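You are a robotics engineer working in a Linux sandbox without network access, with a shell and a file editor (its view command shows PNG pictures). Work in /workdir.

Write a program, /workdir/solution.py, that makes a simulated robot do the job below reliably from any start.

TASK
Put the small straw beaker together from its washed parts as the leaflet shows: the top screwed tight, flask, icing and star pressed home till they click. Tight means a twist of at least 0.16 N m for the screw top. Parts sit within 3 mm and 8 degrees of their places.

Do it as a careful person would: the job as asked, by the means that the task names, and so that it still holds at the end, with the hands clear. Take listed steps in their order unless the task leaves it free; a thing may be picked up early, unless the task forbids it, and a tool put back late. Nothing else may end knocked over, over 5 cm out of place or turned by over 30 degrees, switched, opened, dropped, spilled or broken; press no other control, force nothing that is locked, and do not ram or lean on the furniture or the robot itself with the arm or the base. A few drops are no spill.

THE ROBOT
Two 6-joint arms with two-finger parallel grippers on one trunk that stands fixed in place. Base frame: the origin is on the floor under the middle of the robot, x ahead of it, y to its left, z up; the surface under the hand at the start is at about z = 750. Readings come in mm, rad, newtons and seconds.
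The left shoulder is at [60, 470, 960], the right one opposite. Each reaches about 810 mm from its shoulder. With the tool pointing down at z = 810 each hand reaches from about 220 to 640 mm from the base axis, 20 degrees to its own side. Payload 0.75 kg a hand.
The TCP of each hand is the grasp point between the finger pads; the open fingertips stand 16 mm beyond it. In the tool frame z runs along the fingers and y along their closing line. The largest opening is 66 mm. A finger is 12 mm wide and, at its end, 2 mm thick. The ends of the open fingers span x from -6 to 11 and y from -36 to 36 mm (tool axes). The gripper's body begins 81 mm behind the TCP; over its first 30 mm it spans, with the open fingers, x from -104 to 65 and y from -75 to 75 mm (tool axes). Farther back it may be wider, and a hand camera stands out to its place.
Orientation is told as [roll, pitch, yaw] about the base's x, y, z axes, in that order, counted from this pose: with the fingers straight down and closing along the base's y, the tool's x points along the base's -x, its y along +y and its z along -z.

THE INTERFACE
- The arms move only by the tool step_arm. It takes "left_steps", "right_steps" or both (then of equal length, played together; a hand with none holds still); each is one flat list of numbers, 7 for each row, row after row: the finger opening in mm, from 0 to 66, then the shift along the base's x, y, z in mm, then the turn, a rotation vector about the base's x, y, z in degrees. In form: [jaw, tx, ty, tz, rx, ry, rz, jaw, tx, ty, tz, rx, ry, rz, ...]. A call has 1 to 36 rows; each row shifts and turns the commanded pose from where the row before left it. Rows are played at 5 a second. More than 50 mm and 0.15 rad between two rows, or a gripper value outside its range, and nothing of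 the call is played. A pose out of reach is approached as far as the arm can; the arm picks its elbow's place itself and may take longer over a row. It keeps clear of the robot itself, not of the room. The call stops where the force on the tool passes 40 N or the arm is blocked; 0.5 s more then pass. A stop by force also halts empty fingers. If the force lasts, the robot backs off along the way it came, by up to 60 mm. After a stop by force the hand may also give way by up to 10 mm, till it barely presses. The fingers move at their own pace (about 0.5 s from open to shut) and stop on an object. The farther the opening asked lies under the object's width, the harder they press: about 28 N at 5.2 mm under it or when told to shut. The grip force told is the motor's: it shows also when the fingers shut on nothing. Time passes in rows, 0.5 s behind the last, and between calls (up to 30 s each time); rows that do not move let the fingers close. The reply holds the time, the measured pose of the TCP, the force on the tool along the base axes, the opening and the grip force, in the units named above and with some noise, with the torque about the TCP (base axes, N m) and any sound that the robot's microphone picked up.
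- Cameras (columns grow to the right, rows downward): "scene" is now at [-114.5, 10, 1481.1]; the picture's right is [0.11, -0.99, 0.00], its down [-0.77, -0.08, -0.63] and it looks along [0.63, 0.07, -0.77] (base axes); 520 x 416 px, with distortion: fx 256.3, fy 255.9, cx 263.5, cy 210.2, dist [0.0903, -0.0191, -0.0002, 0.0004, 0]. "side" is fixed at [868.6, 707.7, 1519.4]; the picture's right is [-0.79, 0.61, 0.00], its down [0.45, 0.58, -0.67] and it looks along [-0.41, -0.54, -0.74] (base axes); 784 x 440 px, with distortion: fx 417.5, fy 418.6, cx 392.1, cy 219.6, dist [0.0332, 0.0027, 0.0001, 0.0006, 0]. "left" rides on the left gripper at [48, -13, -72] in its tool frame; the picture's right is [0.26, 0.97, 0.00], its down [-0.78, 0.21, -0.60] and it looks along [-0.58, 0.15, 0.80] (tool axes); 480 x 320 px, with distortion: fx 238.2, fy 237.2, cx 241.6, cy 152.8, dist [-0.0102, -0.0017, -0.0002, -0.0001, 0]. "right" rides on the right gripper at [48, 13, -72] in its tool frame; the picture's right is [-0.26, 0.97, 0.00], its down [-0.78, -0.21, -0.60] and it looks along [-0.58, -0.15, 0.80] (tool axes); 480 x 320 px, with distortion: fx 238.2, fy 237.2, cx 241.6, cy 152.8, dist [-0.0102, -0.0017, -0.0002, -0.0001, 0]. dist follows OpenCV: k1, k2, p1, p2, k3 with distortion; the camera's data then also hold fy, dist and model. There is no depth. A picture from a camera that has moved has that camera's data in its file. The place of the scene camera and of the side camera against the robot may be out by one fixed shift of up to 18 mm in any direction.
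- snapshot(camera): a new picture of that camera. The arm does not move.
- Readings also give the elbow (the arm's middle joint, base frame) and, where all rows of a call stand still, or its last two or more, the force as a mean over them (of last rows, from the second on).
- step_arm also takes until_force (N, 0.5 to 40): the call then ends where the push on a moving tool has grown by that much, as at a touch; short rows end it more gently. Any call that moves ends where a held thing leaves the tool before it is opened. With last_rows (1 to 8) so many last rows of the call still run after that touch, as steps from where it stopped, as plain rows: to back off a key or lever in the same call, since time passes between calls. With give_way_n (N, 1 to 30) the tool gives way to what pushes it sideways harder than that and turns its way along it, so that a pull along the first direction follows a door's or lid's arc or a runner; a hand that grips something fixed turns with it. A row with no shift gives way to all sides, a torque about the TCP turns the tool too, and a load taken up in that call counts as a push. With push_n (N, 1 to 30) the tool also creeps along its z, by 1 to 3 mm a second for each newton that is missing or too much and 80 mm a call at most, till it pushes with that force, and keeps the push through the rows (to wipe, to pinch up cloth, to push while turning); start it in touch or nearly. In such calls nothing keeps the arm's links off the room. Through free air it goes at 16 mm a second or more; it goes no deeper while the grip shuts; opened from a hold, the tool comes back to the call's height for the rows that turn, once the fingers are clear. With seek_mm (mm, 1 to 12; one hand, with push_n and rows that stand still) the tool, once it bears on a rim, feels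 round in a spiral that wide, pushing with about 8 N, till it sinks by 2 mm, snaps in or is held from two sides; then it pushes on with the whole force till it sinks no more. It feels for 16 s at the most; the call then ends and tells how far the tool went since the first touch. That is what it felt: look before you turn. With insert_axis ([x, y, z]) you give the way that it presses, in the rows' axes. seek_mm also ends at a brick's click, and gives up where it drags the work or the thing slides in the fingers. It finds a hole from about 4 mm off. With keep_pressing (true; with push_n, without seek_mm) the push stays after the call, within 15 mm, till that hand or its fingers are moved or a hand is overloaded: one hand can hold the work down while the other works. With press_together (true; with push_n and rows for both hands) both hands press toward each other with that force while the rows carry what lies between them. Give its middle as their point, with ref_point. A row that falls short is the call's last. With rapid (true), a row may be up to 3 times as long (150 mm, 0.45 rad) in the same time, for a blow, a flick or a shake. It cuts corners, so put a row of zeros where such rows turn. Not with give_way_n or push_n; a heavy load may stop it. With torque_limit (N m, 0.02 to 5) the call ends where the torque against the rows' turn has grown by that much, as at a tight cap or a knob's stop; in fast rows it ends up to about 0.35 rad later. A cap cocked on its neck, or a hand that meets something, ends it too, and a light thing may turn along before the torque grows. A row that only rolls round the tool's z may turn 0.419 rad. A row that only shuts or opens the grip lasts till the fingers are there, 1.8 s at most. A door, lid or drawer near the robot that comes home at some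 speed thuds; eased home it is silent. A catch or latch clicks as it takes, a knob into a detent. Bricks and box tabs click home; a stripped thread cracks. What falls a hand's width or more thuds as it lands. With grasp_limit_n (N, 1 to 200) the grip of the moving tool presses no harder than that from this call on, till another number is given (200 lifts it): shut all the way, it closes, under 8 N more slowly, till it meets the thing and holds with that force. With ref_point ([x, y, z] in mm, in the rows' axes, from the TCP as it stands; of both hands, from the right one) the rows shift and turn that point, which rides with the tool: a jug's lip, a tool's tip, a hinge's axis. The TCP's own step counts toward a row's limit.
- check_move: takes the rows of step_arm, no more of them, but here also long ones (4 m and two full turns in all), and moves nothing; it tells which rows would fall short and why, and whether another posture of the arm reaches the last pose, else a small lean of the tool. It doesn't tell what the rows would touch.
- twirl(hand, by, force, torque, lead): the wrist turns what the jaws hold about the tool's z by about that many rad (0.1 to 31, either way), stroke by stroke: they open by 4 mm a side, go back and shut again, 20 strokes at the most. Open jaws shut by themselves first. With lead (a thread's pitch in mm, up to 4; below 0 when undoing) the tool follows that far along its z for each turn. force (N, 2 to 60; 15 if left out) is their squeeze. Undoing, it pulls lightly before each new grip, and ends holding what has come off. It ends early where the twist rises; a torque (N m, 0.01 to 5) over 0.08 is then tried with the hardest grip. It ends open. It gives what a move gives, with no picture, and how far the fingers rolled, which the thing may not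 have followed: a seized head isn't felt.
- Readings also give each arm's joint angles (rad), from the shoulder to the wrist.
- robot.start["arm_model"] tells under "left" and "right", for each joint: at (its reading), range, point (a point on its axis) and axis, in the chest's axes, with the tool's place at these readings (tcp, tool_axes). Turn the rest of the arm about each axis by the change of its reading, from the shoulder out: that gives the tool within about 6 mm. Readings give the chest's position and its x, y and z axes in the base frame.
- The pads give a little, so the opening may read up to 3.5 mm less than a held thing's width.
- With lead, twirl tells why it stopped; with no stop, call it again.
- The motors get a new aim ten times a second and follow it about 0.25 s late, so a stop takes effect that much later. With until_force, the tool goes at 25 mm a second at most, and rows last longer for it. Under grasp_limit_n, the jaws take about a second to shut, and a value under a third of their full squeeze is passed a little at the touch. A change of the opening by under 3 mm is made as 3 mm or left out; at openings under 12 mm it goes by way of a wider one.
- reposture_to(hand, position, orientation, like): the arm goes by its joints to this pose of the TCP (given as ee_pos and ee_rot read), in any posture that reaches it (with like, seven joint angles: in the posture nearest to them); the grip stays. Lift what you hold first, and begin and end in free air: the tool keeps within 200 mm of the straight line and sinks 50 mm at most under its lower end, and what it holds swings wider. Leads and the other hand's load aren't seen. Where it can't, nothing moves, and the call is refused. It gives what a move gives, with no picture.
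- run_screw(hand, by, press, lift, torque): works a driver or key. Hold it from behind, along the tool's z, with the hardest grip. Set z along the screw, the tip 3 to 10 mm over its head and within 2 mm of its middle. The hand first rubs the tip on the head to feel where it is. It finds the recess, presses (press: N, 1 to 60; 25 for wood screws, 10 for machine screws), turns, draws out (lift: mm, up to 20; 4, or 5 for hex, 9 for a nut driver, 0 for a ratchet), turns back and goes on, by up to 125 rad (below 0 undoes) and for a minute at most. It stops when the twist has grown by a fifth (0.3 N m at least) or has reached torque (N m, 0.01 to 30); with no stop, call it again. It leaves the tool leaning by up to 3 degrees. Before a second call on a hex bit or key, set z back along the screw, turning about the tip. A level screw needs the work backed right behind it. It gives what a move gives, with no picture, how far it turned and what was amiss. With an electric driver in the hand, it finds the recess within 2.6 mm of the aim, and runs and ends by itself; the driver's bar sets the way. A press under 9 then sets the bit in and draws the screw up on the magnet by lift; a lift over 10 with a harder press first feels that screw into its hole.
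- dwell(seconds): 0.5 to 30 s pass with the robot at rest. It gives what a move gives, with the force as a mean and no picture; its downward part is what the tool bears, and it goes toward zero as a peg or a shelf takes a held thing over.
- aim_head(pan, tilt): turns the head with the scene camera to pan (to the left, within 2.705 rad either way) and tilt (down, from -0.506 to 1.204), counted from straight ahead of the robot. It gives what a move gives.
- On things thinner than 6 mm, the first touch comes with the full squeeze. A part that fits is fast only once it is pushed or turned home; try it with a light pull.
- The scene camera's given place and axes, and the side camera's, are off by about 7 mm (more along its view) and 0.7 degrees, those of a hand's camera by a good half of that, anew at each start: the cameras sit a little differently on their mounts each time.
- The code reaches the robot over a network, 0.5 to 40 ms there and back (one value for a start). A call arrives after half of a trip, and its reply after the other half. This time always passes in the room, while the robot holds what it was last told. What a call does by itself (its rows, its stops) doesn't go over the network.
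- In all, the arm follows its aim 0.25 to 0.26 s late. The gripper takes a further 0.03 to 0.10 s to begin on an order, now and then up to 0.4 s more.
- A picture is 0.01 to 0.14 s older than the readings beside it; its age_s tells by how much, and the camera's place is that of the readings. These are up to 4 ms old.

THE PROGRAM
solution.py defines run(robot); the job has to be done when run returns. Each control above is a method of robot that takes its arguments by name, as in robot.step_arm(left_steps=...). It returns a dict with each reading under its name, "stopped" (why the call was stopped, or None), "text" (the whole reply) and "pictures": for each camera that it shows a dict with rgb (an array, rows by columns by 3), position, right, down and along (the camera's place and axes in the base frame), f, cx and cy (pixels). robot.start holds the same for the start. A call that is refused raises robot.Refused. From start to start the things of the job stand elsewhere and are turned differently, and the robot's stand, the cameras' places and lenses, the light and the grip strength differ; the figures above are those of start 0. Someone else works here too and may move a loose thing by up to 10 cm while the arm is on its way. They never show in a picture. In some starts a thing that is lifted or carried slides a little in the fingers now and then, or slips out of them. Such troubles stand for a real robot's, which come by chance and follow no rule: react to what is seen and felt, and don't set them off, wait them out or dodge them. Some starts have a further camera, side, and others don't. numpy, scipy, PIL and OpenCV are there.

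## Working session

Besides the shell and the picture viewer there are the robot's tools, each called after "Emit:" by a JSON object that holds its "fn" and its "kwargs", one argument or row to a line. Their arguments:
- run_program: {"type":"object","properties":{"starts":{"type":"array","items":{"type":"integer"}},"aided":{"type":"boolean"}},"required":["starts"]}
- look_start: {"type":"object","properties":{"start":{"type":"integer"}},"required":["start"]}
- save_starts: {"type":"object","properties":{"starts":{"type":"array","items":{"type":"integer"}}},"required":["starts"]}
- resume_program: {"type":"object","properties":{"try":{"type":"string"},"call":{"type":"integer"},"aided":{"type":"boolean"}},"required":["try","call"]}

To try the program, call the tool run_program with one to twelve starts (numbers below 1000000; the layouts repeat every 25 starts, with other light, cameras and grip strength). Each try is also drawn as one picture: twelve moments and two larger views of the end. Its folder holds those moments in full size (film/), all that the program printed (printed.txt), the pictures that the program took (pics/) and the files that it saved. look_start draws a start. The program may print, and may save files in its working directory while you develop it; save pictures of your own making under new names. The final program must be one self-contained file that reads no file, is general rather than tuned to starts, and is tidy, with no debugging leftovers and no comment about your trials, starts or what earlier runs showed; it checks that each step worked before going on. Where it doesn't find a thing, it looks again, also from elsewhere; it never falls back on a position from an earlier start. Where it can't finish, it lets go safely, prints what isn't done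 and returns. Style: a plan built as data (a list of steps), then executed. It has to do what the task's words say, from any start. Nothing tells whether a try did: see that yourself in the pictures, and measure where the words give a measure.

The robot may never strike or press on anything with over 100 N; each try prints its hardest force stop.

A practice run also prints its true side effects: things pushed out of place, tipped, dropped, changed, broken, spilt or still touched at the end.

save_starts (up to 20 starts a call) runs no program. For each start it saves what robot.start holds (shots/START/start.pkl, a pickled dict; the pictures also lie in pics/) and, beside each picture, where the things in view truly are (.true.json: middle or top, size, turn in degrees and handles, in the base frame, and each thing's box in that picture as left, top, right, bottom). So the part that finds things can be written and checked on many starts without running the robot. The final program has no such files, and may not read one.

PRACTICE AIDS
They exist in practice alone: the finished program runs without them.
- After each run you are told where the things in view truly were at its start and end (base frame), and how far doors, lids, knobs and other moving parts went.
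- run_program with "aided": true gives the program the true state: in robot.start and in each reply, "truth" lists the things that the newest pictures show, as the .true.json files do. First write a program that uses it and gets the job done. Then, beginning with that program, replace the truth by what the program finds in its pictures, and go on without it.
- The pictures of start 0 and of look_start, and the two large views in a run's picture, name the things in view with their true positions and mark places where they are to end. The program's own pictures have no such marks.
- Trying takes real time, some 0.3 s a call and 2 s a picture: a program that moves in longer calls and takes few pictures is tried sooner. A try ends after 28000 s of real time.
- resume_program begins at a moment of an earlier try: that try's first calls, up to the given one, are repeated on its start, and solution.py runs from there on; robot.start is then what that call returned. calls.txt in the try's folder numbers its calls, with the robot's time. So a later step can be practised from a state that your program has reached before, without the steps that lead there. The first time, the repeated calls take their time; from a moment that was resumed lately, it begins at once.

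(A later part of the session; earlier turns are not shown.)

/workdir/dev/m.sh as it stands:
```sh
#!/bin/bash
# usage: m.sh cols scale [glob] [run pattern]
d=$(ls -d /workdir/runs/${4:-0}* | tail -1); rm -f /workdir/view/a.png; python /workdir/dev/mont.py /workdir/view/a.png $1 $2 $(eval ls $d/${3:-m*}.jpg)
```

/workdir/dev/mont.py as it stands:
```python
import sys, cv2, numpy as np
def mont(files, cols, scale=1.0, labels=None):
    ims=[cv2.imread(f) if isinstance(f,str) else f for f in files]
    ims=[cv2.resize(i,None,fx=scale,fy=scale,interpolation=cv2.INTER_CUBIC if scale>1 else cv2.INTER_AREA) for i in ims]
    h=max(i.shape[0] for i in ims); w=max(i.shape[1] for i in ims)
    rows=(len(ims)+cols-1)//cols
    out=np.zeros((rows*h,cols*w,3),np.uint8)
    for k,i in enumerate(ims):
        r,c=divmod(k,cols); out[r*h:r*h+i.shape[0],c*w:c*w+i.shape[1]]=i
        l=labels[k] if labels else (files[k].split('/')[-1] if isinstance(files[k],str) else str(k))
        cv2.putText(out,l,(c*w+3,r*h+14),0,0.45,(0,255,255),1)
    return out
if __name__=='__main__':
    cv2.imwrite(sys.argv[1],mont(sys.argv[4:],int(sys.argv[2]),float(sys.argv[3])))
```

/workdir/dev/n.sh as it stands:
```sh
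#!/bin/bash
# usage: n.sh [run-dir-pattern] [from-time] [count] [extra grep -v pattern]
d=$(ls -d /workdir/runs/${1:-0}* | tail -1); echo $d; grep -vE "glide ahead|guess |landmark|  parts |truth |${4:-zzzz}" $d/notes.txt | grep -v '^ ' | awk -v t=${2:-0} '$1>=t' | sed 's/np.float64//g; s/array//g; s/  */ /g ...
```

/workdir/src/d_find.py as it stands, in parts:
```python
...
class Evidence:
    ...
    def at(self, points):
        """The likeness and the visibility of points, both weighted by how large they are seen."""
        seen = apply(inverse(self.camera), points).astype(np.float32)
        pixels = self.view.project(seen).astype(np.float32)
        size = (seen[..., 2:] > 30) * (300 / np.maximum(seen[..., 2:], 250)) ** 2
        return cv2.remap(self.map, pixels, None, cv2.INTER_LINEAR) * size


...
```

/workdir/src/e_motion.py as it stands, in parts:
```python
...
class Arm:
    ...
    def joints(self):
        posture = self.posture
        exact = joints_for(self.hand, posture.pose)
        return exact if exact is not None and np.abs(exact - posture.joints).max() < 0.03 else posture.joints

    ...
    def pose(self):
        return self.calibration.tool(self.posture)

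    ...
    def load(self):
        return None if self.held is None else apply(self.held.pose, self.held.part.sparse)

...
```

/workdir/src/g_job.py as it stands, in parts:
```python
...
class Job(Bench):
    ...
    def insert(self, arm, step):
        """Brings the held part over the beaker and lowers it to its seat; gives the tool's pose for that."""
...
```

```bash
cd /workdir; grep -h "== " runs/040_start102/notes.txt | tr '\n' ';' | cut -c1-900; echo; dev/n.sh 040_start123 0 400 "zzz" | awk '/== sieve/{f=1} f' | head -60 | cut -c1-170
```

```text
0 == boot call 0 cpu 2 real 2;40 == surveyed call 26 cpu 32 real 100;120 == flask call 70 cpu 36 real 192;278 == band call 188 cpu 128 real 461;339 == collar call 244 cpu 132 real 543;410 == setback308 call 308 cpu 139 real 658;452 == sieve call 358 cpu 142 real 726;543 == setback436 call 436 cpu 152 real 909;568 == setback451 call 451 cpu 157 real 955;736 == setback641 call 641 cpu 166 real 1260;827 == seal call 751 cpu 172 real 1390;847 == setback774 call 774 cpu 173 real 1414;902 == top call 835 cpu 177 real 1500;1093 == straw call 963 cpu 192 real 2172;1163 == loop call 1033 cpu 198 real 2288;1225 == icing call 1091 cpu 203 real 2379;1323 == star call 1178 cpu 213 real 2564;1463 == end call 1304 cpu 238 real 2794;

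321 == sieve call 273 cpu 48 real 490
321 pick sieve left cost 0.8 direct True lean 10 open 65 tool z [ 0.18 -0.01 -0.98] q [ 2. 26. 93. -0. 51. -1.]
327 m045 0.88 sieve at [543. 456.2 749.5] tilt 0.4 d [ 0.1 1. -0.4] [ 0.3 0.1 -2. ] sq 0.00 true-est [-2.9 -1.9 1. ] tilt 0
339 shut 39.1 force 10.6 at ((-2.52), ([ 0.04, -1.72, 0.01]))
344 m046 0.69 sieve at [545.4 458.1 794. ] tilt 0.7 d [ 0.1 -0. -0.1] [-0. 0.2 -1. ] sq 0.00 true-est [-2.8 -3.1 -0.5] tilt 0
369 m049 0.80 sieve at [299.6 -5.6 905.1] tilt 0.6 d [ 0.9 -0.6 -0.9] [0.4 0.3 0.4] sq 0.00 true-est [-0.1 -2.1 0.4] tilt 1
369 m049 0.74 boot at [301.6 -7.9 750.5] tilt 0.2 d [0.1 0.2 0.5] [-0. -0.2 -0. ] sq -0.00 true-est [-0.6 -2.1 -1.1] tilt 0
369 m049 0.88 collar at [301.5 -8.5 865.1] tilt 0.2 d [ 0.3 -0.6 0.1] [-0. -0. -0.2] sq 0.00 true-est [-0.6 -1.5 -1.8] tilt 0
394 met at 67.9 push 7.3 free 0.9
394 sieve attempt 0: 66.8 of 95.2 left; [-1.8 -1.5 0. ]
412 m053 0.77 sieve at [298.4 -7.2 903.8] tilt 2.2 d [ 0.2 -1.5 -0.8] [ 1.8 -0. -0.1] sq -0.00 true-est [ 0.7 -2.2 0.8] tilt 3
412 m053 0.61 boot at [295.7 -11. 750.5] tilt 0.0 d [-5.9 -3.1 0.5] [-0. -0. -0.] sq -0.00 true-est [ 0.3 -2. -1.1] tilt 0
412 m053 0.90 collar at [296. -11.1 865.3] tilt 0.1 d [ 0.3 -0.2 0.4] [-0. -0. -2.1] sq 0.00 true-est [-0. -1.8 -2. ] tilt 0
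428 met at 66.6 push 9.9 free 1.2
428 sieve attempt 1: 68.1 of 95.2 left; [-2.1 -1.4 0. ]
445 m057 0.74 sieve at [291.9 -17.5 906.5] tilt 4.4 d [-1.7 -2.8 -0.9] [ 3.2 -2.2 -2.6] sq -0.00 true-est [ 0. -1.8 0.2] tilt 5
445 m057 0.61 boot at [288.7 -18.3 750. ] tilt 0.2 d [-6.9 -7.3 0. ] [-0.2 0.2 -0. ] sq -0.00 true-est [ 0.2 -2.7 -0.7] tilt 0
445 m057 0.74 collar at [288.7 -18.6 864.3] tilt 0.1 d [-0.3 -0.5 -0.2] [ 0.1 -0.1 -0. ] sq 0.00 true-est [ 0.3 -3.4 -1. ] tilt 0
466 met at 11.2 push 10.8 free 1.2
466 sieve attempt 2: 10.4 of 95.2 left; [-0.1 1.3 0. ]
492 m061 0.84 sieve at [288.9 -17.5 903.5] tilt 0.6 d [-0.6 -0.2 0.2] [ 0.1 -0.7 -0.4] sq 0.00 true-est [-0.2 -1.9 1. ] tilt 1
492 m061 0.78 boot at [290. -20.1 750.2] tilt 0.1 d [ 1.3 -1.8 0.2] [-0.1 -0.1 -0. ] sq 0.00 true-est [-0. -1.9 -0.9] tilt 0
492 m061 0.84 collar at [290.6 -20.1 864.9] tilt 0.1 d [ 0.7 -0.2 0.2] [-0. -0. -0.4] sq 0.00 true-est [ 0.4 -1.8 -1.6] tilt 0
506 met at 61.6 push 9.0 free 0.7
506 sieve attempt 3: 60.8 of 95.2 left; [-2.5 -1.3 0. ]
523 m063 0.84 sieve at [401.6 273.2 799. ] tilt 2.7 d [ 0.3 -0.1 -0.2] [-0.1 0.3 -0.8] sq -0.00 true-est [-0.7 -2.6 -0.4] tilt 2
529 met at 2.0 push 7.3 free 1.9
535 SETBACK sieve: the sieve did not go onto the flask
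535 == setback498 call 498 cpu 62 real 915
537 pick sieve left cost 0.9 direct True lean 10 open 65 tool z [ 0.15 -0.09 -0.98] q [ 29. 12. 116. 0. 42. 1.]
539 m064 0.93 sieve at [400. 279.3 749.5] tilt 0.1 d [-0.5 -0.6 -1. ] [ 0.5 0. -1. ] sq -0.00 true-est [-0.9 -2.2 1. ] tilt 0
552 shut 39.5 force 10.3 at ((-2.69), ([ 0.18, -0.56, 0.04]))
556 m065 0.86 sieve at [397.5 282.1 791.3] tilt 0.5 d [ 0.1 -0. -0.1] [-0.3 -0. -1.6] sq 0.00 true-est [-1.3 -2.7 0.2] tilt 0
574 m068 0.72 sieve at [290.3 -19.3 904.1] tilt 0.5 d [-0.5 0.3 0.3] [-0.2 -0.5 0.3] sq 0.00 true-est [ 0.1 -1.7 1.4] tilt 0
574 m068 0.32 boot at [292.5 -20.5 750.4] tilt 0.1 d [ 2.5 -0.4 0.4] [ 0.1 -0.1 -0. ] sq 0.00 true-est [-28.5 -71.5 20. ] tilt 96
574 m068 0.00 collar at [292.3 -20.8 864.8] tilt 0.2 d [-0. -0.1 -0.1] [ 0. 0. -0.7] sq 0.00 true-est [ -61.4 -134.3 -60.5] tilt 90
584 m070 0.80 sieve at [290.4 -20.2 905.7] tilt 0.5 d [-1.1 -0.3 -0.7] [ 0. 0. -0.4] sq 0.00 true-est [-1. -1. -0.2] tilt 0
584 m070 0.28 boot at [290.8 -20.7 749.9] tilt 0.5 d [ 0.6 -0.5 -0.1] [ 0.1 -0.5 -0. ] sq 0.00 true-est [-26.6 -71.3 20.5] tilt 96
584 m070 0.00 collar at [289.7 -20.8 864.4] tilt 0.5 d [-0.1 -0. -0. ] [ 0. -0. -0.1] sq 0.00 true-est [ -58.9 -134.2 -60.1] tilt 90
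584 SETBACK sieve: the beaker is not seen standing
584 == setback534 call 534 cpu 68 real 980
599 m073 0.73 sieve at [289.5 -18.9 900.9] tilt 0.4 d [0.9 0.4 0.9] [ 0. -0.1 1.2] sq 0.00 true-est [-0.4 -1.8 1.6] tilt 1
599 m073 0.30 boot at [291.9 -23.1 751.1] tilt 0.1 d [ 1.2 -2.5 1.1] [ 0.1 -0.1 0. ] sq 0.00 true-est [-27.9 -68.9 19.3] tilt 96
599 m073 0.00 collar at [291.8 -23.2 865.6] tilt 0.1 d [-0. 0. 0.] [-0. -0. 0.3] sq 0.00 true-est [ -60.8 -131.8 -61.3] tilt 90
608 m075 0.81 sieve at [289.2 -18.6 901.2] tilt 0.7 d [-0. -0.6 0.4] [ 0.2 0.4 -0.3] sq 0.00 true-est [-0.3 -0.8 1.3] tilt 1
608 m075 0.30 boot at [292.2 -22.3 750.6] tilt 0.4 d [ 1.5 -1.6 0.6] [-0.2 0.4 -0. ] sq -0.00 true-est [-28.3 -69.7 19.8] tilt 96
608 m075 0.00 collar at [292.9 -21.9 865.2] tilt 0.4 d [-0. 0.1 0.1] [-0. 0. -0.1] sq -0.00 true-est [ -61.7 -133. -60.9] tilt 90
608 SETBACK sieve: the beaker is not seen standing
608 == setback549 call 549 cpu 73 real 1020
629 m078 0.72 sieve at [293.8 -21.9 905.2] tilt 0.3 d [ 0.2 0.5 -0.6] [-0.3 -0.3 -0.2] sq 0.00 true-est [-0.6 -2.1 1.3] tilt 1
629 m078 0.30 boot at [291.8 -23.7 750.6] tilt 0.4 d [-0.4 -1.5 0.6] [ 0.4 -0.2 0. ] sq -0.00 true-est [-27.8 -68.2 19.8] tilt 96
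629 m078 0.00 collar at [291.5 -24.4 865.1] tilt 0.4 d [0. 0. 0.] [-0. -0. 0.7] sq 0.00 true-est [ -60.6 -130.7 -60.8] tilt 90
640 m080 0.88 sieve at [293.3 -22.3 906.6] tilt 0.4 d [-1. -0.6 -0.4] [0.6 0.4 0.3] sq -0.00 true-est [-0.7 -0.6 -0.1] tilt 1
640 m080 0.28 boot at [291.8 -21.7 750. ] tilt 0.3 d [-0.3 0.5 0. ] [0.2 0.1 0. ] sq 0.00 true-est [-27.8 -70.2 20.3] tilt 96
640 m080 0.00 collar at [292.2 -22.3 864.4] tilt 0.3 d [ 0.1 -0.1 -0.1] [0. 0. 0.8] sq -0.00 true-est [ -61.1 -132.8 -60.1] tilt 90
640 SETBACK sieve: the beaker is not seen standing
640 == setback571 call 571 cpu 78 real 1069
656 m083 0.78 sieve at [291.8 -20.1 899.1] tilt 0.8 d [0.7 0.7 0.5] [-0.6 -0.6 -0.3] sq 0.00 true-est [-0.3 -1.4 1.4] tilt 1
656 m083 0.30 boot at [293.9 -22.9 750.7] tilt 0.1 d [ 2.1 -1.2 0.7] [-0.1 0. 0. ] sq -0.00 true-est [-29.9 -69.1 19.6] tilt 96
656 m083 0.00 collar at [293.9 -22.7 865.2] tilt 0.1 d [-0. 0. -0.] [-0. -0. 0.5] sq -0.00 true-est [ -62.9 -132.3 -60.9] tilt 90
```

```bash
cd /workdir; awk '$1>=369 && $1<=400' runs/040_start123/notes.txt | grep -E "glide|met|truth" | sed 's/  */ /g' | cut -c1-110; echo ...; awk '$1>=492 && $1<=523' runs/040_start123/notes.txt | grep -E "glide|met|truth|>>" | sed 's/  */ /g' | cut -c1-140
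```

```text
369 glide ahead 12.5 off [ 1.7 -2.3 0. ] twist 0.0 push -0.5
371 glide ahead 5.5 off [ 1.7 -1.5 0. ] twist 0.0 push 1.2
372 glide ahead 4.4 off [ 1.1 -0.9 0. ] twist 0.0 push -2.3
372 glide ahead 2.3 off [ 1.6 -0.1 0. ] twist 0.9 push -0.1
373 glide ahead 1.8 off [-1.3 0.1 0. ] twist 0.0 push 0.7
374 glide ahead 1.7 off [-0.8 -0.9 0. ] twist 0.0 push -0.7
375 glide ahead 2.3 off [-1.3 1.2 0. ] twist 0.0 push -0.1
375 glide ahead 1.5 off [ 0.1 -0.7 0. ] twist 0.0 push 1.5
376 glide ahead 0.7 off [0.6 1. 0. ] twist 0.0 push 0.4
377 glide ahead 0.5 off [0.9 0.4 0. ] twist 0.0 push 0.1
378 glide ahead 0.3 off [0.7 0. 0. ] twist 0.0 push 1.2
378 glide ahead 0.4 off [ 0.7 -0.1 0. ] twist 0.0 push -1.4
379 glide ahead 0.5 off [0.3 0.7 0. ] twist 0.0 push -2.1
380 glide ahead 0.6 off [ 0.6 -0.3 0. ] twist 0.0 push 0.5
380 glide ahead 1.5 off [-0.1 0.3 0. ] twist 0.0 push -1.1
381 glide ahead 1.1 off [-0.5 0.9 0. ] twist 0.0 push 0.6
382 glide ahead 0.1 off [ 0.2 -0.6 0. ] twist 0.0 push 1.9
383 glide ahead 1.5 off [ 0.1 -0.6 0. ] twist 0.0 push -1.6
383 glide ahead 1.8 off [-0.2 -0.1 0. ] twist 0.0 push -0.7
384 glide ahead 1.7 off [-1.4 1.9 0. ] twist 0.0 push 1.3
385 glide ahead -0.8 off [-1.3 1.3 0. ] twist 0.0 push 1.6
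385 glide ahead -1.9 off [-0.5 0. 0. ] twist 0.0 push 1.4
386 glide ahead -1.9 off [-0.5 -0.1 0. ] twist 0.0 push 1.2
387 glide ahead -2.6 off [-0.1 -1.1 0. ] twist 0.0 push 1.1
388 glide ahead -0.5 off [-0.8 -1.4 0. ] twist 0.0 push -1.4
388 glide ahead 0.2 off [-1. 0. 0.] twist 0.0 push -1.2
389 glide ahead 0.2 off [0.1 0.1 0. ] twist 0.0 push 0.6
389 glide ahead 7.2 off [0.1 0.1 0. ] twist 0.0 push 0.6
390 glide ahead 7.2 off [0. 0.4 0. ] twist 0.0 push 1.0
390 glide ahead 3.6 off [ 0.6 -0.8 0. ] twist 0.0 push 0.7
391 glide ahead -1.1 off [ 1.3 -0.5 0. ] twist 0.0 push 0.3
391 glide ahead 91.1 off [ 1.3 -0.5 0. ] twist 0.0 push 0.3
392 glide ahead 82.6 off [0.8 0.3 0. ] twist 0.0 push 1.0
393 glide ahead 72.7 off [ 0.9 -0.3 0. ] twist 0.0 push 0.9
394 met at 67.9 push 7.3 free 0.9
394 truth collar [301.0, -10.0, 837.0] 0° [804.0, 871.0]; sieve [302.0, -9.0, 913.0] 2° [861.0, 965.0]
394 glide ahead 53.5 off [-1.8 -1.5 0. ] twist 0.0 push 2.4
395 glide ahead 46.9 off [1. 0.8 0. ] twist 0.0 push 2.5
396 glide ahead 36.3 off [0.7 0.8 0. ] twist 0.0 push 2.0
396 glide ahead 26.7 off [0.5 1.7 0. ] twist 0.0 push 1.7
397 glide ahead 20.4 off [-0.4 1.3 0. ] twist 0.0 push 2.5
398 glide ahead 14.1 off [-0.6 -0.5 0. ] twist 0.0 push 2.9
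398 glide ahead 9.4 off [-0.5 -1.2 0. ] twist 0.0 push 3.6
399 glide ahead 4.8 off [-1. -0.9 0. ] twist 0.0 push 3.1
400 glide ahead 1.9 off [0. 0.3 0. ] twist 0.0 push 2.5
...
492 glide ahead 11.3 off [ 0.7 -2.5 0. ] twist 0.0 push 0.6
494 glide ahead 1.4 off [-1.2 -0.6 0. ] twist 0.0 push 1.4
495 glide ahead 0.9 off [-0.7 -0.7 0. ] twist 0.8 push 0.3
496 glide ahead 4.3 off [-0.6 -0.4 0. ] twist 0.7 push -1.7
497 glide ahead 2.8 off [-0.6 -0.7 0. ] twist 0.0 push -1.5
497 glide ahead 0.1 off [-1.2 -0.8 0. ] twist 0.0 push -0.5
498 glide ahead 0.7 off [ 0.2 -0.6 0. ] twist 0.0 push -2.4
499 glide ahead 0.6 off [0.2 0.2 0. ] twist 0.0 push -1.9
499 glide ahead 7.6 off [0.2 0.2 0. ] twist 0.0 push -1.9
500 glide ahead 7.8 off [-0.9 1.3 0. ] twist 0.0 push 1.7
500 glide ahead 4.4 off [-0.4 0.2 0. ] twist 0.0 push 1.3
501 glide ahead 3.1 off [-0.7 0.4 0. ] twist 0.0 push 1.1
502 glide ahead -1.0 off [0.4 0.1 0. ] twist 0.0 push 1.2
502 glide ahead 91.2 off [0.4 0.1 0. ] twist 0.0 push 1.2
502 glide ahead 79.9 off [ 0.6 -0.8 0. ] twist 0.7 push 0.2
503 glide ahead 70.4 off [-0.5 0.6 0. ] twist 0.0 push 0.7
504 glide ahead 68.7 off [-0.9 2.3 0. ] twist 1.1 push 5.7
506 met at 61.6 push 9.0 free 0.7
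506 truth collar [288.0, -23.0, 837.0] 1° [803.0, 872.0]; sieve [289.0, -21.0, 912.0] 3° [860.0, 964.0]
506 glide ahead 59.5 off [-2.5 -1.3 0. ] twist 1.0 push 1.7
506 glide ahead 58.9 off [ 3.2 -0.1 0. ] twist 0.0 push 1.8
507 glide ahead 52.5 off [ 4.2 -0.5 0. ] twist 0.8 push 3.5
508 glide ahead 42.0 off [1.4 0.4 0. ] twist 0.0 push 2.6
509 glide ahead 35.1 off [ 1.4 -0.1 0. ] twist 0.0 push 3.1
509 glide ahead 26.4 off [0.6 1.5 0. ] twist 0.0 push 2.4
510 glide ahead 19.1 off [-1.3 0.8 0. ] twist 0.0 push 3.6
511 glide ahead 11.3 off [-0.8 -0.1 0. ] twist 0.0 push 3.4
512 glide ahead 5.2 off [-0.7 -0.1 0. ] twist 0.0 push 3.1
512 glide ahead 1.5 off [-1. 0.6 0. ] twist 0.0 push 3.1
513 glide ahead 1.9 off [-0.8 -0. 0. ] twist 0.0 push 0.7
514 glide ahead -1.5 off [-0.9 -0.4 0. ] twist 0.0 push 3.5
514 glide ahead 11.5 off [-0.9 -0.4 0. ] twist 0.0 push -3.5
514 glide ahead 0.8 off [-0.1 0.1 0. ] twist 0.0 push 0.5
515 glide ahead 1.2 off [0.1 0.3 0. ] twist 0.0 push 0.4
516 glide ahead 2.8 off [-0.6 0.9 0. ] twist 0.0 push 0.8
516 glide ahead 2.9 off [-0.9 1.5 0. ] twist 0.0 push 0.9
517 glide ahead 3.0 off [-0.9 1.5 0. ] twist 0.0 push 0.5
518 glide ahead 0.9 off [-0.8 2.1 0. ] twist 0.0 push 0.9
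519 glide ahead -0.5 off [-0.2 0.1 0. ] twist 0.0 push 1.0
523 glide ahead 50.3 off [-1.9 2.8 0. ] twist 3.3 push -1.3
```

```bash
cd /workdir; dev/m.sh 3 0.55 "{m049_*,m050_in,m054_in,m062_in}" 040_start123
```

```text
(no output)
```

View /workdir/view/a.png

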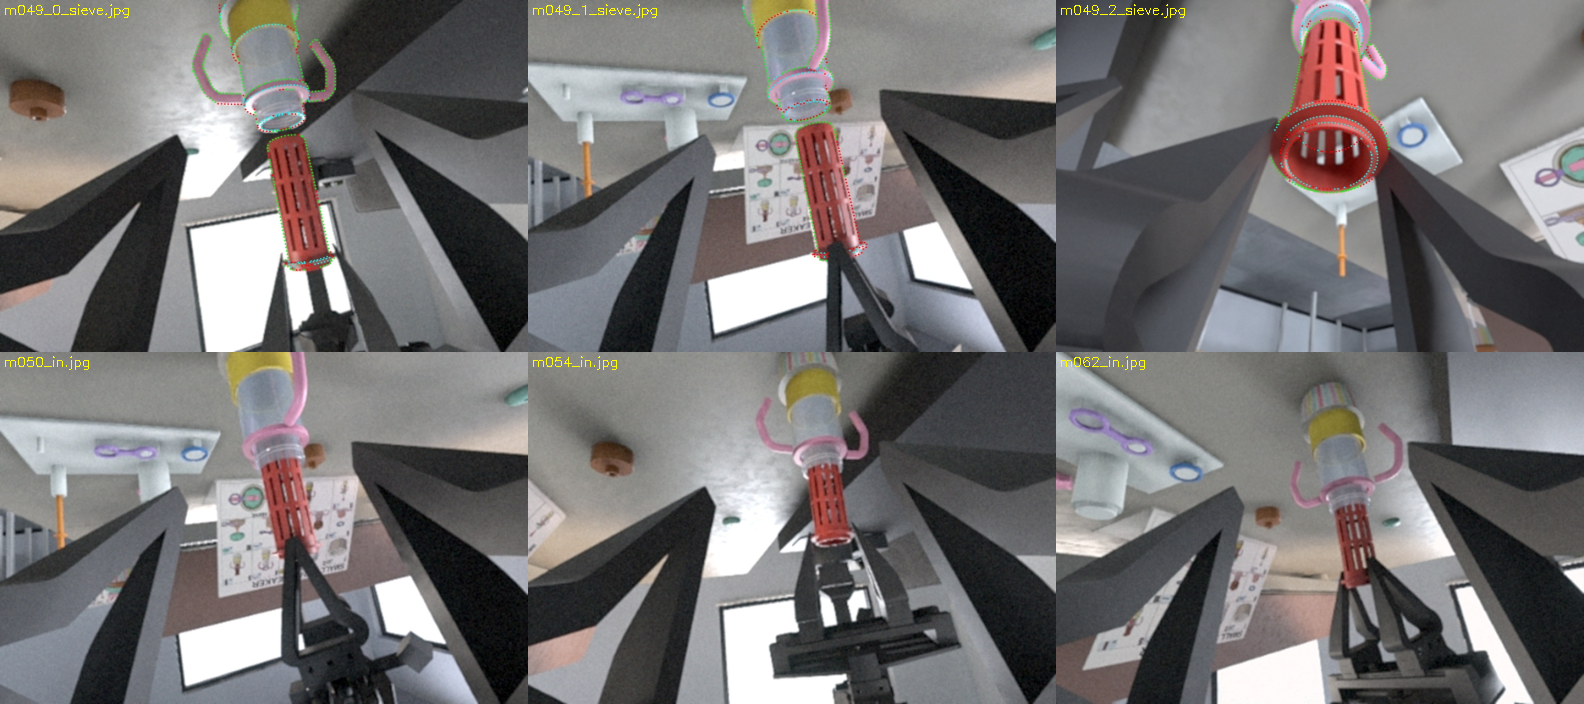

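```bash
cd /workdir; ls runs/040_start123/film; awk '$1>=519 && $1<=574' runs/040_start123/notes.txt | grep -vE "glide|guess" | cut -c1-160 | head -20; python - <<'E'
import sys; sys.path.insert(0,'dev')
from core import *
import pickle
f=open('runs/040_start123/views.pkl','rb'); k=0
while True:
    try: h,P,R,T=pickle.load(f)
    except EOFError: break
    k+=1
    if 60<=k<=68: print(k,h,R['t'],T['flask']['centre'],T['flask']['tilt'],R['left_ee_pos'],R['right_ee_pos'])
f=open('runs/040_start123/joints.pkl','rb')
while True:
    try: h,t,aim,pose,q,F,Tq,n=pickle.load(f)
    except EOFError: break
    if 517<t<525 or 556<t<575: print(h,round(t,1),n,pose[:3,3].round(),F)
E
```

```text
00_0s.png
01_22s.png
02_85s.png
03_111s.png
04_146s.png
05_186s.png
06_245s.png
07_304s.png
08_377s.png
09_469s.png
10_615s.png
11_746s.png
523   m063 0.84 sieve at [401.6 273.2 799. ] tilt 2.7 d [ 0.3 -0.1 -0.2] [-0.1  0.3 -0.8] sq -0.00 true-est [-0.7 -2.6 -0.4] tilt 2
529    met at 2.0 push 7.3 free 1.9
535 SETBACK sieve: the sieve did not go onto the flask
535 == setback498 call 498 cpu 62 real 915
537 pick sieve left cost 0.9 direct True lean 10 open 65 tool z [ 0.15 -0.09 -0.98] q [ 29.  12. 116.   0.  42.   1.]
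539   m064 0.93 sieve at [400.  279.3 749.5] tilt 0.1 d [-0.5 -0.6 -1. ] [ 0.5  0.  -1. ] sq -0.00 true-est [-0.9 -2.2  1. ] tilt 0
552  shut 39.5 force 10.3 at (np.float64(-2.6909612604207767), array([ 0.18256137, -0.56455221,  0.04830153]))
556   m065 0.86 sieve at [397.5 282.1 791.3] tilt 0.5 d [ 0.1 -0.  -0.1] [-0.3 -0.  -1.6] sq 0.00 true-est [-1.3 -2.7  0.2] tilt 0
574   m068 0.72 sieve at [290.3 -19.3 904.1] tilt 0.5 d [-0.5  0.3  0.3] [-0.2 -0.5  0.3] sq 0.00 true-est [ 0.1 -1.7  1.4] tilt 0
574   m068 0.32 boot at [292.5 -20.5 750.4] tilt 0.1 d [ 2.5 -0.4  0.4] [ 0.1 -0.1 -0. ] sq 0.00 true-est [-28.5 -71.5  20. ] tilt 96
574   m068 0.00 collar at [292.3 -20.8 864.8] tilt 0.2 d [-0.  -0.1 -0.1] [ 0.   0.  -0.7] sq 0.00 true-est [ -61.4 -134.3  -60.5] tilt 90
574   parts flask 0.30 [0.1 0.  0.1] band 0.00 [-0.1  0.   0. ] collar 0.00 [-0.  -0.1 -0.1]
60 right 492.5 [290.0, -22.0, 822.0] 0 [290.7, -22.1, 1006.6] [246.3, -182.4, 952.5]
61 left 492.5 [290.0, -22.0, 822.0] 0 [290.7, -22.1, 1006.6] [246.3, -182.4, 952.5]
62 right 505.8 [289.0, -23.0, 823.0] 1 [292.4, -22.8, 957.9] [245.9, -183.5, 950.6]
63 left 522.9 [237.0, -139.0, 782.0] 96 [405.2, 273.5, 895.8] [245.8, -184.1, 949.4]
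64 left 539.2 [237.0, -139.0, 782.0] 96 [397.2, 278.3, 918.6] [245.2, -184.2, 949.3]
65 left 555.8 [237.0, -139.0, 782.0] 96 [398.3, 277.7, 896.4] [245.4, -184.2, 950.3]
66 right 567.2 [237.0, -139.0, 782.0] 96 [291.2, -23.5, 1009.2] [375.4, -158.9, 979.0]
67 right 574.0 [237.0, -139.0, 782.0] 96 [291.0, -23.1, 1009.6] [170.7, -80.6, 933.4]
68 left 574.0 [237.0, -139.0, 782.0] 96 [291.0, -23.1, 1009.6] [170.7, -80.6, 933.4]
left 517.3 1 [ 291.  -27. 1010.] [ 1.1 -3.8  0.5]
left 518.0 1 [ 291.  -28. 1008.] [ 2.8 -5.6  0.9]
left 518.7 1 [ 291.  -26. 1007.] [ 1.9 -6.4  1. ]
left 522.9 17 [405. 274. 896.] [ 2.  -1.8 -1.3]
left 524.0 2 [402. 276. 884.] [ 0.7 -0.6  1. ]
left 524.7 1 [403. 275. 873.] [1.2 0.1 1.2]
left 559.9 16 [ 290.  -22. 1025.] [-2.2  4.5 -2.5]
left 560.6 1 [ 292.  -25. 1016.] [-0.7  0.1  0.9]
left 561.3 1 [ 291.  -24. 1009.] [ 2.9 -6.6  2.3]
right 567.2 23 [ 375. -159.  979.] [2.6 0.3 0.9]
right 574.0 28 [171. -81. 933.] [-0.7 -2.3 -0.7]
```

```bash
cd /workdir; cat > dev/k.sh <<'E'
#!/bin/bash
# usage: k.sh run-pattern [from] [to]   key lines
d=$(ls -d /workdir/runs/${1:-0}* | tail -1); echo $d; grep -E "^[0-9]+ (pick|SETBACK|misfit|screw|square|twirled|== [a-z]+ |Trace| [a-z]+ attempt| shut| pinched|  >> (heard|stopped))" $d/notes.txt | awk -v t=${2:-0} -v u=${3:-99999} '$1>=t && $1<=u' | sed 's/np.float64//g; s/array//g; s/  */ /g; s/ direct True//; s/ tool z.*//; s/ force [0-9.]* at.*//; s/ at ((.*//; s/ w [0-9.]* ((.*//; s/stopped in row.*hand): //; s/; the commanded.*//; s/ cpu [0-9]*//' | sed -E 's/([0-9]\.[0-9][0-9])[0-9]+/\1/g; s/^[0-9]+ (shut|pinched|misfit|>>|[a-z]+ attempt|twirled|square)/\1/' | cut -c1-110 | awk '{ if ($2=="==" || $2=="SETBACK") printf "\n%s", $0; else printf " | %s", $0 } END {print ""}'
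E
chmod +x dev/k.sh; dev/k.sh 040_start102; dev/k.sh 040_start103; dev/k.sh 040_start105
```

```text
/workdir/runs/040_start102

0 == boot call 0 real 2
40 == surveyed call 26 real 100 | 40 pick boot left cost 0.9 lean 0 open 32 | shut 6.7 | misfit boot [2.2 0. 0.5 0. ] support 0.75 | misfit boot [0.1 0. 0.2 0. ] closer look 0.80
120 == flask call 70 real 192 | 120 pick flask left cost 11.3 direct False lean 120 open 66.0 | shut 50.2 | 199 pick flask left cost 2.9 lean 50 open 66.0 | shut 49.9 | flask attempt 0: 4.1 of 30.3 left; [-0.9 0.5 0. ] | >> heard: snap | misfit flask [2.5 1.5 0.5 0. ] support 0.65 | misfit flask [0.8 0.8 0.6 0. ] closer look 0.71
278 == band call 188 real 461 | 278 pick band left cost 0.8 lean 0 open 27 | shut 2.3 | band attempt 0: 4.0 of 7.7 left; [-0.6 -0.3 0. ] | misfit band [1.6 1.7 1.3 0. ] support 0.77
339 == collar call 244 real 543 | 339 pick collar right cost 2.1 lean 30 open 66.0 | shut 55.1 | collar attempt 0: 8.9 of 23.5 left; [-0.8 -0.4 0. ]
410 SETBACK collar: the beaker was not where it had been | collar attempt 0: 0.5 of 23.5 left; [-1.1 -0.7 0. ] | misfit collar [0.7 1.1 0.8 0. ] support 0.91
452 == sieve call 358 real 726 | 452 pick sieve left cost 1.0 lean 20 open 65 | shut 39.7 | sieve attempt 0: 64.2 of 95.2 left; [-4.7 -2.2 0. ]
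543 SETBACK sieve: the beaker is not seen standing
568 SETBACK sieve: the beaker is not seen standing | sieve attempt 0: 9.2 of 95.2 left; [-0.7 1.7 0. ] | sieve attempt 1: 9.6 of 95.2 left; [-0.5 6.5 0. ] | sieve attempt 2: 69.0 of 95.2 left; [ 1.1 -0.7 0. ] | sieve attempt 3: 64.9 of 95.2 left; [-4.6 -4.6 0. ]
736 SETBACK sieve: the sieve did not go onto the flask | 737 pick sieve left cost 1.0 lean 20 open 65 | shut 39.1 | sieve attempt 0: 3.4 of 95.2 left; [-1.5 3.7 0. ] | misfit sieve [-0.6 2.5 1.4 0. ] support 0.71
827 == seal call 751 real 1390 | 827 pick seal left cost 1.9 lean 30 open 27.5 | >> the force on the tool passed its limit at 40 N (the readings are from after the stop)
847 SETBACK seal: the left arm was stopped: the force on the tool passed its limit at 40 N (the readings are f | 854 pick seal left cost 1.8 lean 30 open 27.5 | pinched 2.0 | seal attempt 0: -0.1 of 0.9 left; [0. 0.1 0. ] | misfit seal [-0.2 0.7 0.6 0. ] support 0.90
902 == top call 835 real 1500 | 902 pick top left cost 1.3 lean 10 open 66.0 | shut 53.4 | top attempt 0: -0.3 of 17.2 left; [0.2 0.8 0. ] | misfit top [5.8 1. 0.3 0. ] support 0.83 | 973 screw right holder cost 6.6 z [ 0.03 -0.94 -0.35] open 66.0 | shut 50.5 | twirled None | twirled None | >> stopped: the twist at the wrist rose to the torque asked for | twirled the twist at the wrist rose to the torque asked for | misfit top [-0.9 0.8 0.2 0. ] support 0.84
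1093 == straw call 963 real 2172 | 1093 pick straw right cost 0.7 lean 10 open 31 | shut 5.8 | straw attempt 0: 0.5 of 106.5 left; [-0. -0.9 0. ] | misfit straw [0. 0.3 0.3 0. ] support 0.82
1163 == loop call 1033 real 2288 | 1163 pick loop right cost 0.9 lean 10 open 54 | shut 29.3 | loop attempt 0: -0.8 of 11.6 left; [-0.1 0. 0. ] | misfit loop [1.2 0.4 1.3 0.3] support 0.86
1225 == icing call 1091 real 2379 | 1225 pick icing left cost 5.4 lean 10 open 66.0 | shut 50.2 | icing attempt 0: 1.9 of 25.0 left; [-1. 3.6 0. ] | >> heard: snap | misfit icing [-1.3 3. 1.5 0. ] support 0.24 | misfit icing [0.1 0.1 0.3 0. ] closer look 0.76
1323 == star call 1178 real 2564 | 1323 pick star left cost 8.3 direct False lean 120 open 54 | shut 38.6 | 1385 pick star left cost 3.5 lean 50 open 64 | shut 38.6 | star attempt 0: 0.6 of 20.0 left; [-0.9 3.7 0. ] | >> heard: snap | misfit star [-0.1 1.5 0.2 1.9] support 0.93
1463 == end call 1304 real 2794
/workdir/runs/040_start103

0 == boot call 0 real 1
42 == surveyed call 26 real 106 | 42 pick boot left cost 3.8 lean 0 open 32 | shut 5.8 | misfit boot [0.9 0. 0.7 0. ] support 0.87
108 == flask call 62 real 180 | 108 pick flask left cost 3.7 lean -50 open 66.0 | shut 50.8 | flask attempt 0: 3.9 of 30.3 left; [1.1 1.3 0. ] | >> heard: snap | misfit flask [2.1 0.5 0.5 0. ] support 0.57 | misfit flask [-1.6 0.1 0.4 0. ] closer look 0.73
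190 == band call 131 real 287 | 190 pick band left cost 0.7 lean 0 open 27 | shut 2.2 | band attempt 0: 4.3 of 7.7 left; [0.2 0.1 0. ] | misfit band [1.9 0.7 1. 0. ] support 0.80
246 == collar call 185 real 367 | 246 pick straw right cost 7.0 direct False lean -60 open 31 | shut 5.8 | 330 pick collar right cost 9.0 direct False lean 60 open 22.4 | shut 8.6 | 403 pick collar right cost 1.3 lean 10 open 66.0 | 408 pick collar right cost 7.0 lean -20 open 66.0 | shut 54.7 | collar attempt 0: 24.2 of 23.5 left; [ 0.3 -2.6 0. ] | collar attempt 1: -0.2 of 23.5 left; [-0.1 -1.1 0. ] | misfit collar [0.3 0.3 0.6 0. ] support 0.83
511 == sieve call 379 real 811 | 511 pick sieve left cost 0.7 lean 10 open 65 | shut 40.3 | sieve attempt 0: 4.0 of 95.2 left; [-1.5 2.6 0. ] | misfit sieve [-0.2 1.3 0.2 0. ] support 0.87
585 == seal call 449 real 917 | 585 pick seal right cost 2.0 lean 30 open 17.5 | pinched 2.2 | seal attempt 0: 1.3 of 0.9 left; [-0.3 -2.1 0. ] | misfit seal [-0.6 0.8 0.2 0. ] support 0.86
662 == top call 526 real 1060 | 662 pick top left cost 1.7 lean 20 open 66.0 | shut 53.6 | top attempt 0: 0.2 of 17.2 left; [-0.8 -0.2 0. ] | misfit top [6. 0.8 0.6 0. ] support 0.84 | 733 screw left holder cost 6.0 z [-0.17 0.93 -0.34] open 60 | shut 50.0 | twirled None | twirled None | >> stopped: the twist at the wrist rose to the torque asked for | twirled the twist at the wrist rose to the torque asked for | misfit top [1.5 0.6 0.1 0. ] support 0.63
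848 == straw call 646 real 1670 | 848 pick straw right cost 5.8 lean 50 open 15 | shut 5.8 | straw attempt 0: 0.7 of 106.5 left; [-0.9 -4.3 0. ] | misfit straw [0.3 1.8 0.9 0. ] support 0.84
944 == loop call 748 real 1829 | 944 pick loop right cost 1.6 lean 20 open 54 | shut 29.5 | loop attempt 0: -1.2 of 11.6 left; [ 0.1 -0. 0. ] | misfit loop [0.5 0.3 0.6 0.2] support 0.93
1004 == icing call 803 real 1912 | 1004 pick icing left cost 2.7 lean 0 open 66.0 | shut 49.0 | icing attempt 0: 1.5 of 25.0 left; [-0.7 0.3 0. ] | >> heard: snap | misfit icing [0.4 0.8 0.2 0. ] support 0.90
1078 == star call 872 real 2056 | 1078 pick star right cost 6.8 lean 70 open 64 | shut 38.5 | star attempt 0: 0.5 of 20.0 left; [-0.4 -2.5 0. ] | >> heard: snap | misfit star [-0.6 1.7 0.4 2.2] support 0.84
1164 == end call 958 real 2205
/workdir/runs/040_start105

0 == boot call 0 real 2
41 == surveyed call 26 real 107 | 41 pick boot left cost 0.9 lean 0 open 32 | shut 6.5 | misfit boot [0.9 0. 0.3 0. ] support 0.83
114 == flask call 64 real 199 | 114 pick flask left cost 2.8 lean -30 open 66.0 | shut 50.9 | >> the held thing left the tool
137 SETBACK flask: the left arm was stopped: the held thing left the tool | 146 pick flask left cost 4.5 direct False lean 60 open 66.0 | shut 50.2 | >> heard: thud | 226 pick flask left cost 0.9 lean 0 open 66.0 | 240 pick flask left cost 0.9 lean 0 open 66.0 | shut 50.7 | flask attempt 0: 2.6 of 30.3 left; [-0.8 0.7 0. ] | >> heard: snap | misfit flask [1.4 0.1 0.4 0. ] support 0.85
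305 == band call 214 real 522 | 305 pick band left cost 0.8 lean 0 open 27 | shut 2.9 | band attempt 0: 3.7 of 7.7 left; [-0.1 -0.1 0. ] | misfit band [5.3 0.5 0.9 0. ] support 0.08 | misfit band [55.8 0.9 4.8 0. ] closer look 0.76 | misfit band [54.3 0.6 6.6 0. ] support 0.07 | misfit band [-0.5 0.9 0.6 0. ] closer look 0.90
432 == collar call 329 real 685 | 432 pick collar right cost 1.5 lean 10 open 66.0 | shut 54.5 | collar attempt 0: 0.9 of 23.5 left; [-0.9 -1.5 0. ] | misfit collar [2. 0. 0.3 0. ] support 0.86 | misfit collar [1. 0.7 0.3 0. ] closer look 0.87
514 == sieve call 393 real 811 | 514 pick sieve left cost 0.8 lean 10 open 65 | shut 39.1 | sieve attempt 0: 64.0 of 95.2 left; [4.2 1.5 0. ]
608 SETBACK sieve: the beaker is not seen standing
632 SETBACK sieve: the beaker was not where it had been | sieve attempt 0: 9.0 of 95.2 left; [-0. -0.2 0. ] | sieve attempt 1: 9.5 of 95.2 left; [-1.7 2.6 0. ] | sieve attempt 2: 9.5 of 95.2 left; [-1.5 0.9 0. ] | sieve attempt 3: 9.2 of 95.2 left; [-3.6 2.3 0. ]
823 SETBACK sieve: the sieve did not go onto the flask | 825 pick sieve left cost 0.8 lean 10 open 65 | shut 40.1 | sieve attempt 0: -0.5 of 95.2 left; [-1.5 3.6 0. ] | misfit sieve [-1.1 2.4 0.4 0. ] support 0.81
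897 == seal call 781 real 1552 | 897 pick seal right cost 2.2 lean 30 open 17.5 | pinched 0.0
932 SETBACK seal: the fingers missed | 941 pick seal right cost 2.3 lean 30 open 17.5 | 948 pick seal left cost 5.0 lean 30 open 27.5 | pinched 3.2 | seal attempt 0: 0.1 of 0.9 left; [-0.5 0.4 0. ] | misfit seal [-0.3 4.3 6.7 0. ] support 0.43 | misfit seal [ 2.5 4.8 12.9 0. ] closer look 0.83
1021 SETBACK seal: the seal is not home | 1024 pick seal right cost 1.4 lean 30 open 27.5 | pinched 2.7 | seal attempt 0: 1.5 of 0.9 left; [-1.3 -4.7 0. ] | misfit seal [-0.3 0.5 0.2 0. ] support 0.83
1104 == top call 980 real 1952 | 1104 pick top left cost 1.3 lean 10 open 66.0 | shut 53.6 | >> the held thing left the tool
1129 SETBACK top: the left arm was stopped: the held thing left the tool | 1136 pick top left cost 1.3 lean 10 open 66.0 | shut 53.8 | top attempt 0: -0.3 of 17.2 left; [-0.4 0. 0. ] | misfit top [6.2 0.7 0.3 0. ] support 0.94 | 1209 screw left holder cost 5.8 z [-0.12 0.94 -0.33] open 66.0 | shut 50.4 | twirled None | twirled None | >> stopped: the twist at the wrist rose to the torque asked for | twirled the twist at the wrist rose to the torque asked for | misfit top [-0.7 0.8 0.8 0. ] support 0.86
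1357 == straw call 1133 real 2813 | 1357 pick straw right cost 1.0 lean 20 open 31 | shut 5.3 | straw attempt 0: 0.6 of 106.5 left; [-1.8 -4. 0. ] | misfit straw [0.2 1.8 1. 0. ] support 0.80
1434 == loop call 1209 real 2968 | 1434 pick loop right cost 1.3 lean 10 open 54 | shut 29.4 | loop attempt 0: -0.6 of 11.6 left; [ 0.3 -0.5 0. ] | misfit loop [0.3 0.7 0.3 0.1] support 0.90
1498 == icing call 1269 real 3090 | 1498 pick icing left cost 2.8 lean 0 open 66.0 | shut 50.0 | icing attempt 0: 0.5 of 25.0 left; [-0.3 0.1 0. ] | >> heard: snap | misfit icing [0.1 0.5 0.8 0. ] support 0.90
1575 == star call 1337 real 3299 | 1575 pick star right cost 10.1 direct False lean -65 open 64 | shut 31.0
1617 SETBACK star: the fingers missed | 1626 pick star right cost 9.1 direct False lean -65 open 54 | shut 30.8
1657 SETBACK star: the fingers missed | 1665 pick star right cost 9.1 direct False lean -60 open 48 | shut 30.6
1696 SETBACK star: the fingers missed | 1705 pick star right cost 10.2 direct False lean -60 open 48 | shut 31.0
1740 SETBACK star: the fingers missed | 1747 pick star right cost 10.8 direct False lean 65 open 66.0 | shut 55.9 | 1803 pick star right cost 6.1 lean 50 open 64 | shut 38.6 | star attempt 0: 0.3 of 20.0 left; [-0.5 -3.6 0. ] | >> heard: snap | misfit star [-1.5 0.4 0.5 0.5] support 0.82
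1876 == end call 1556 real 3772
```

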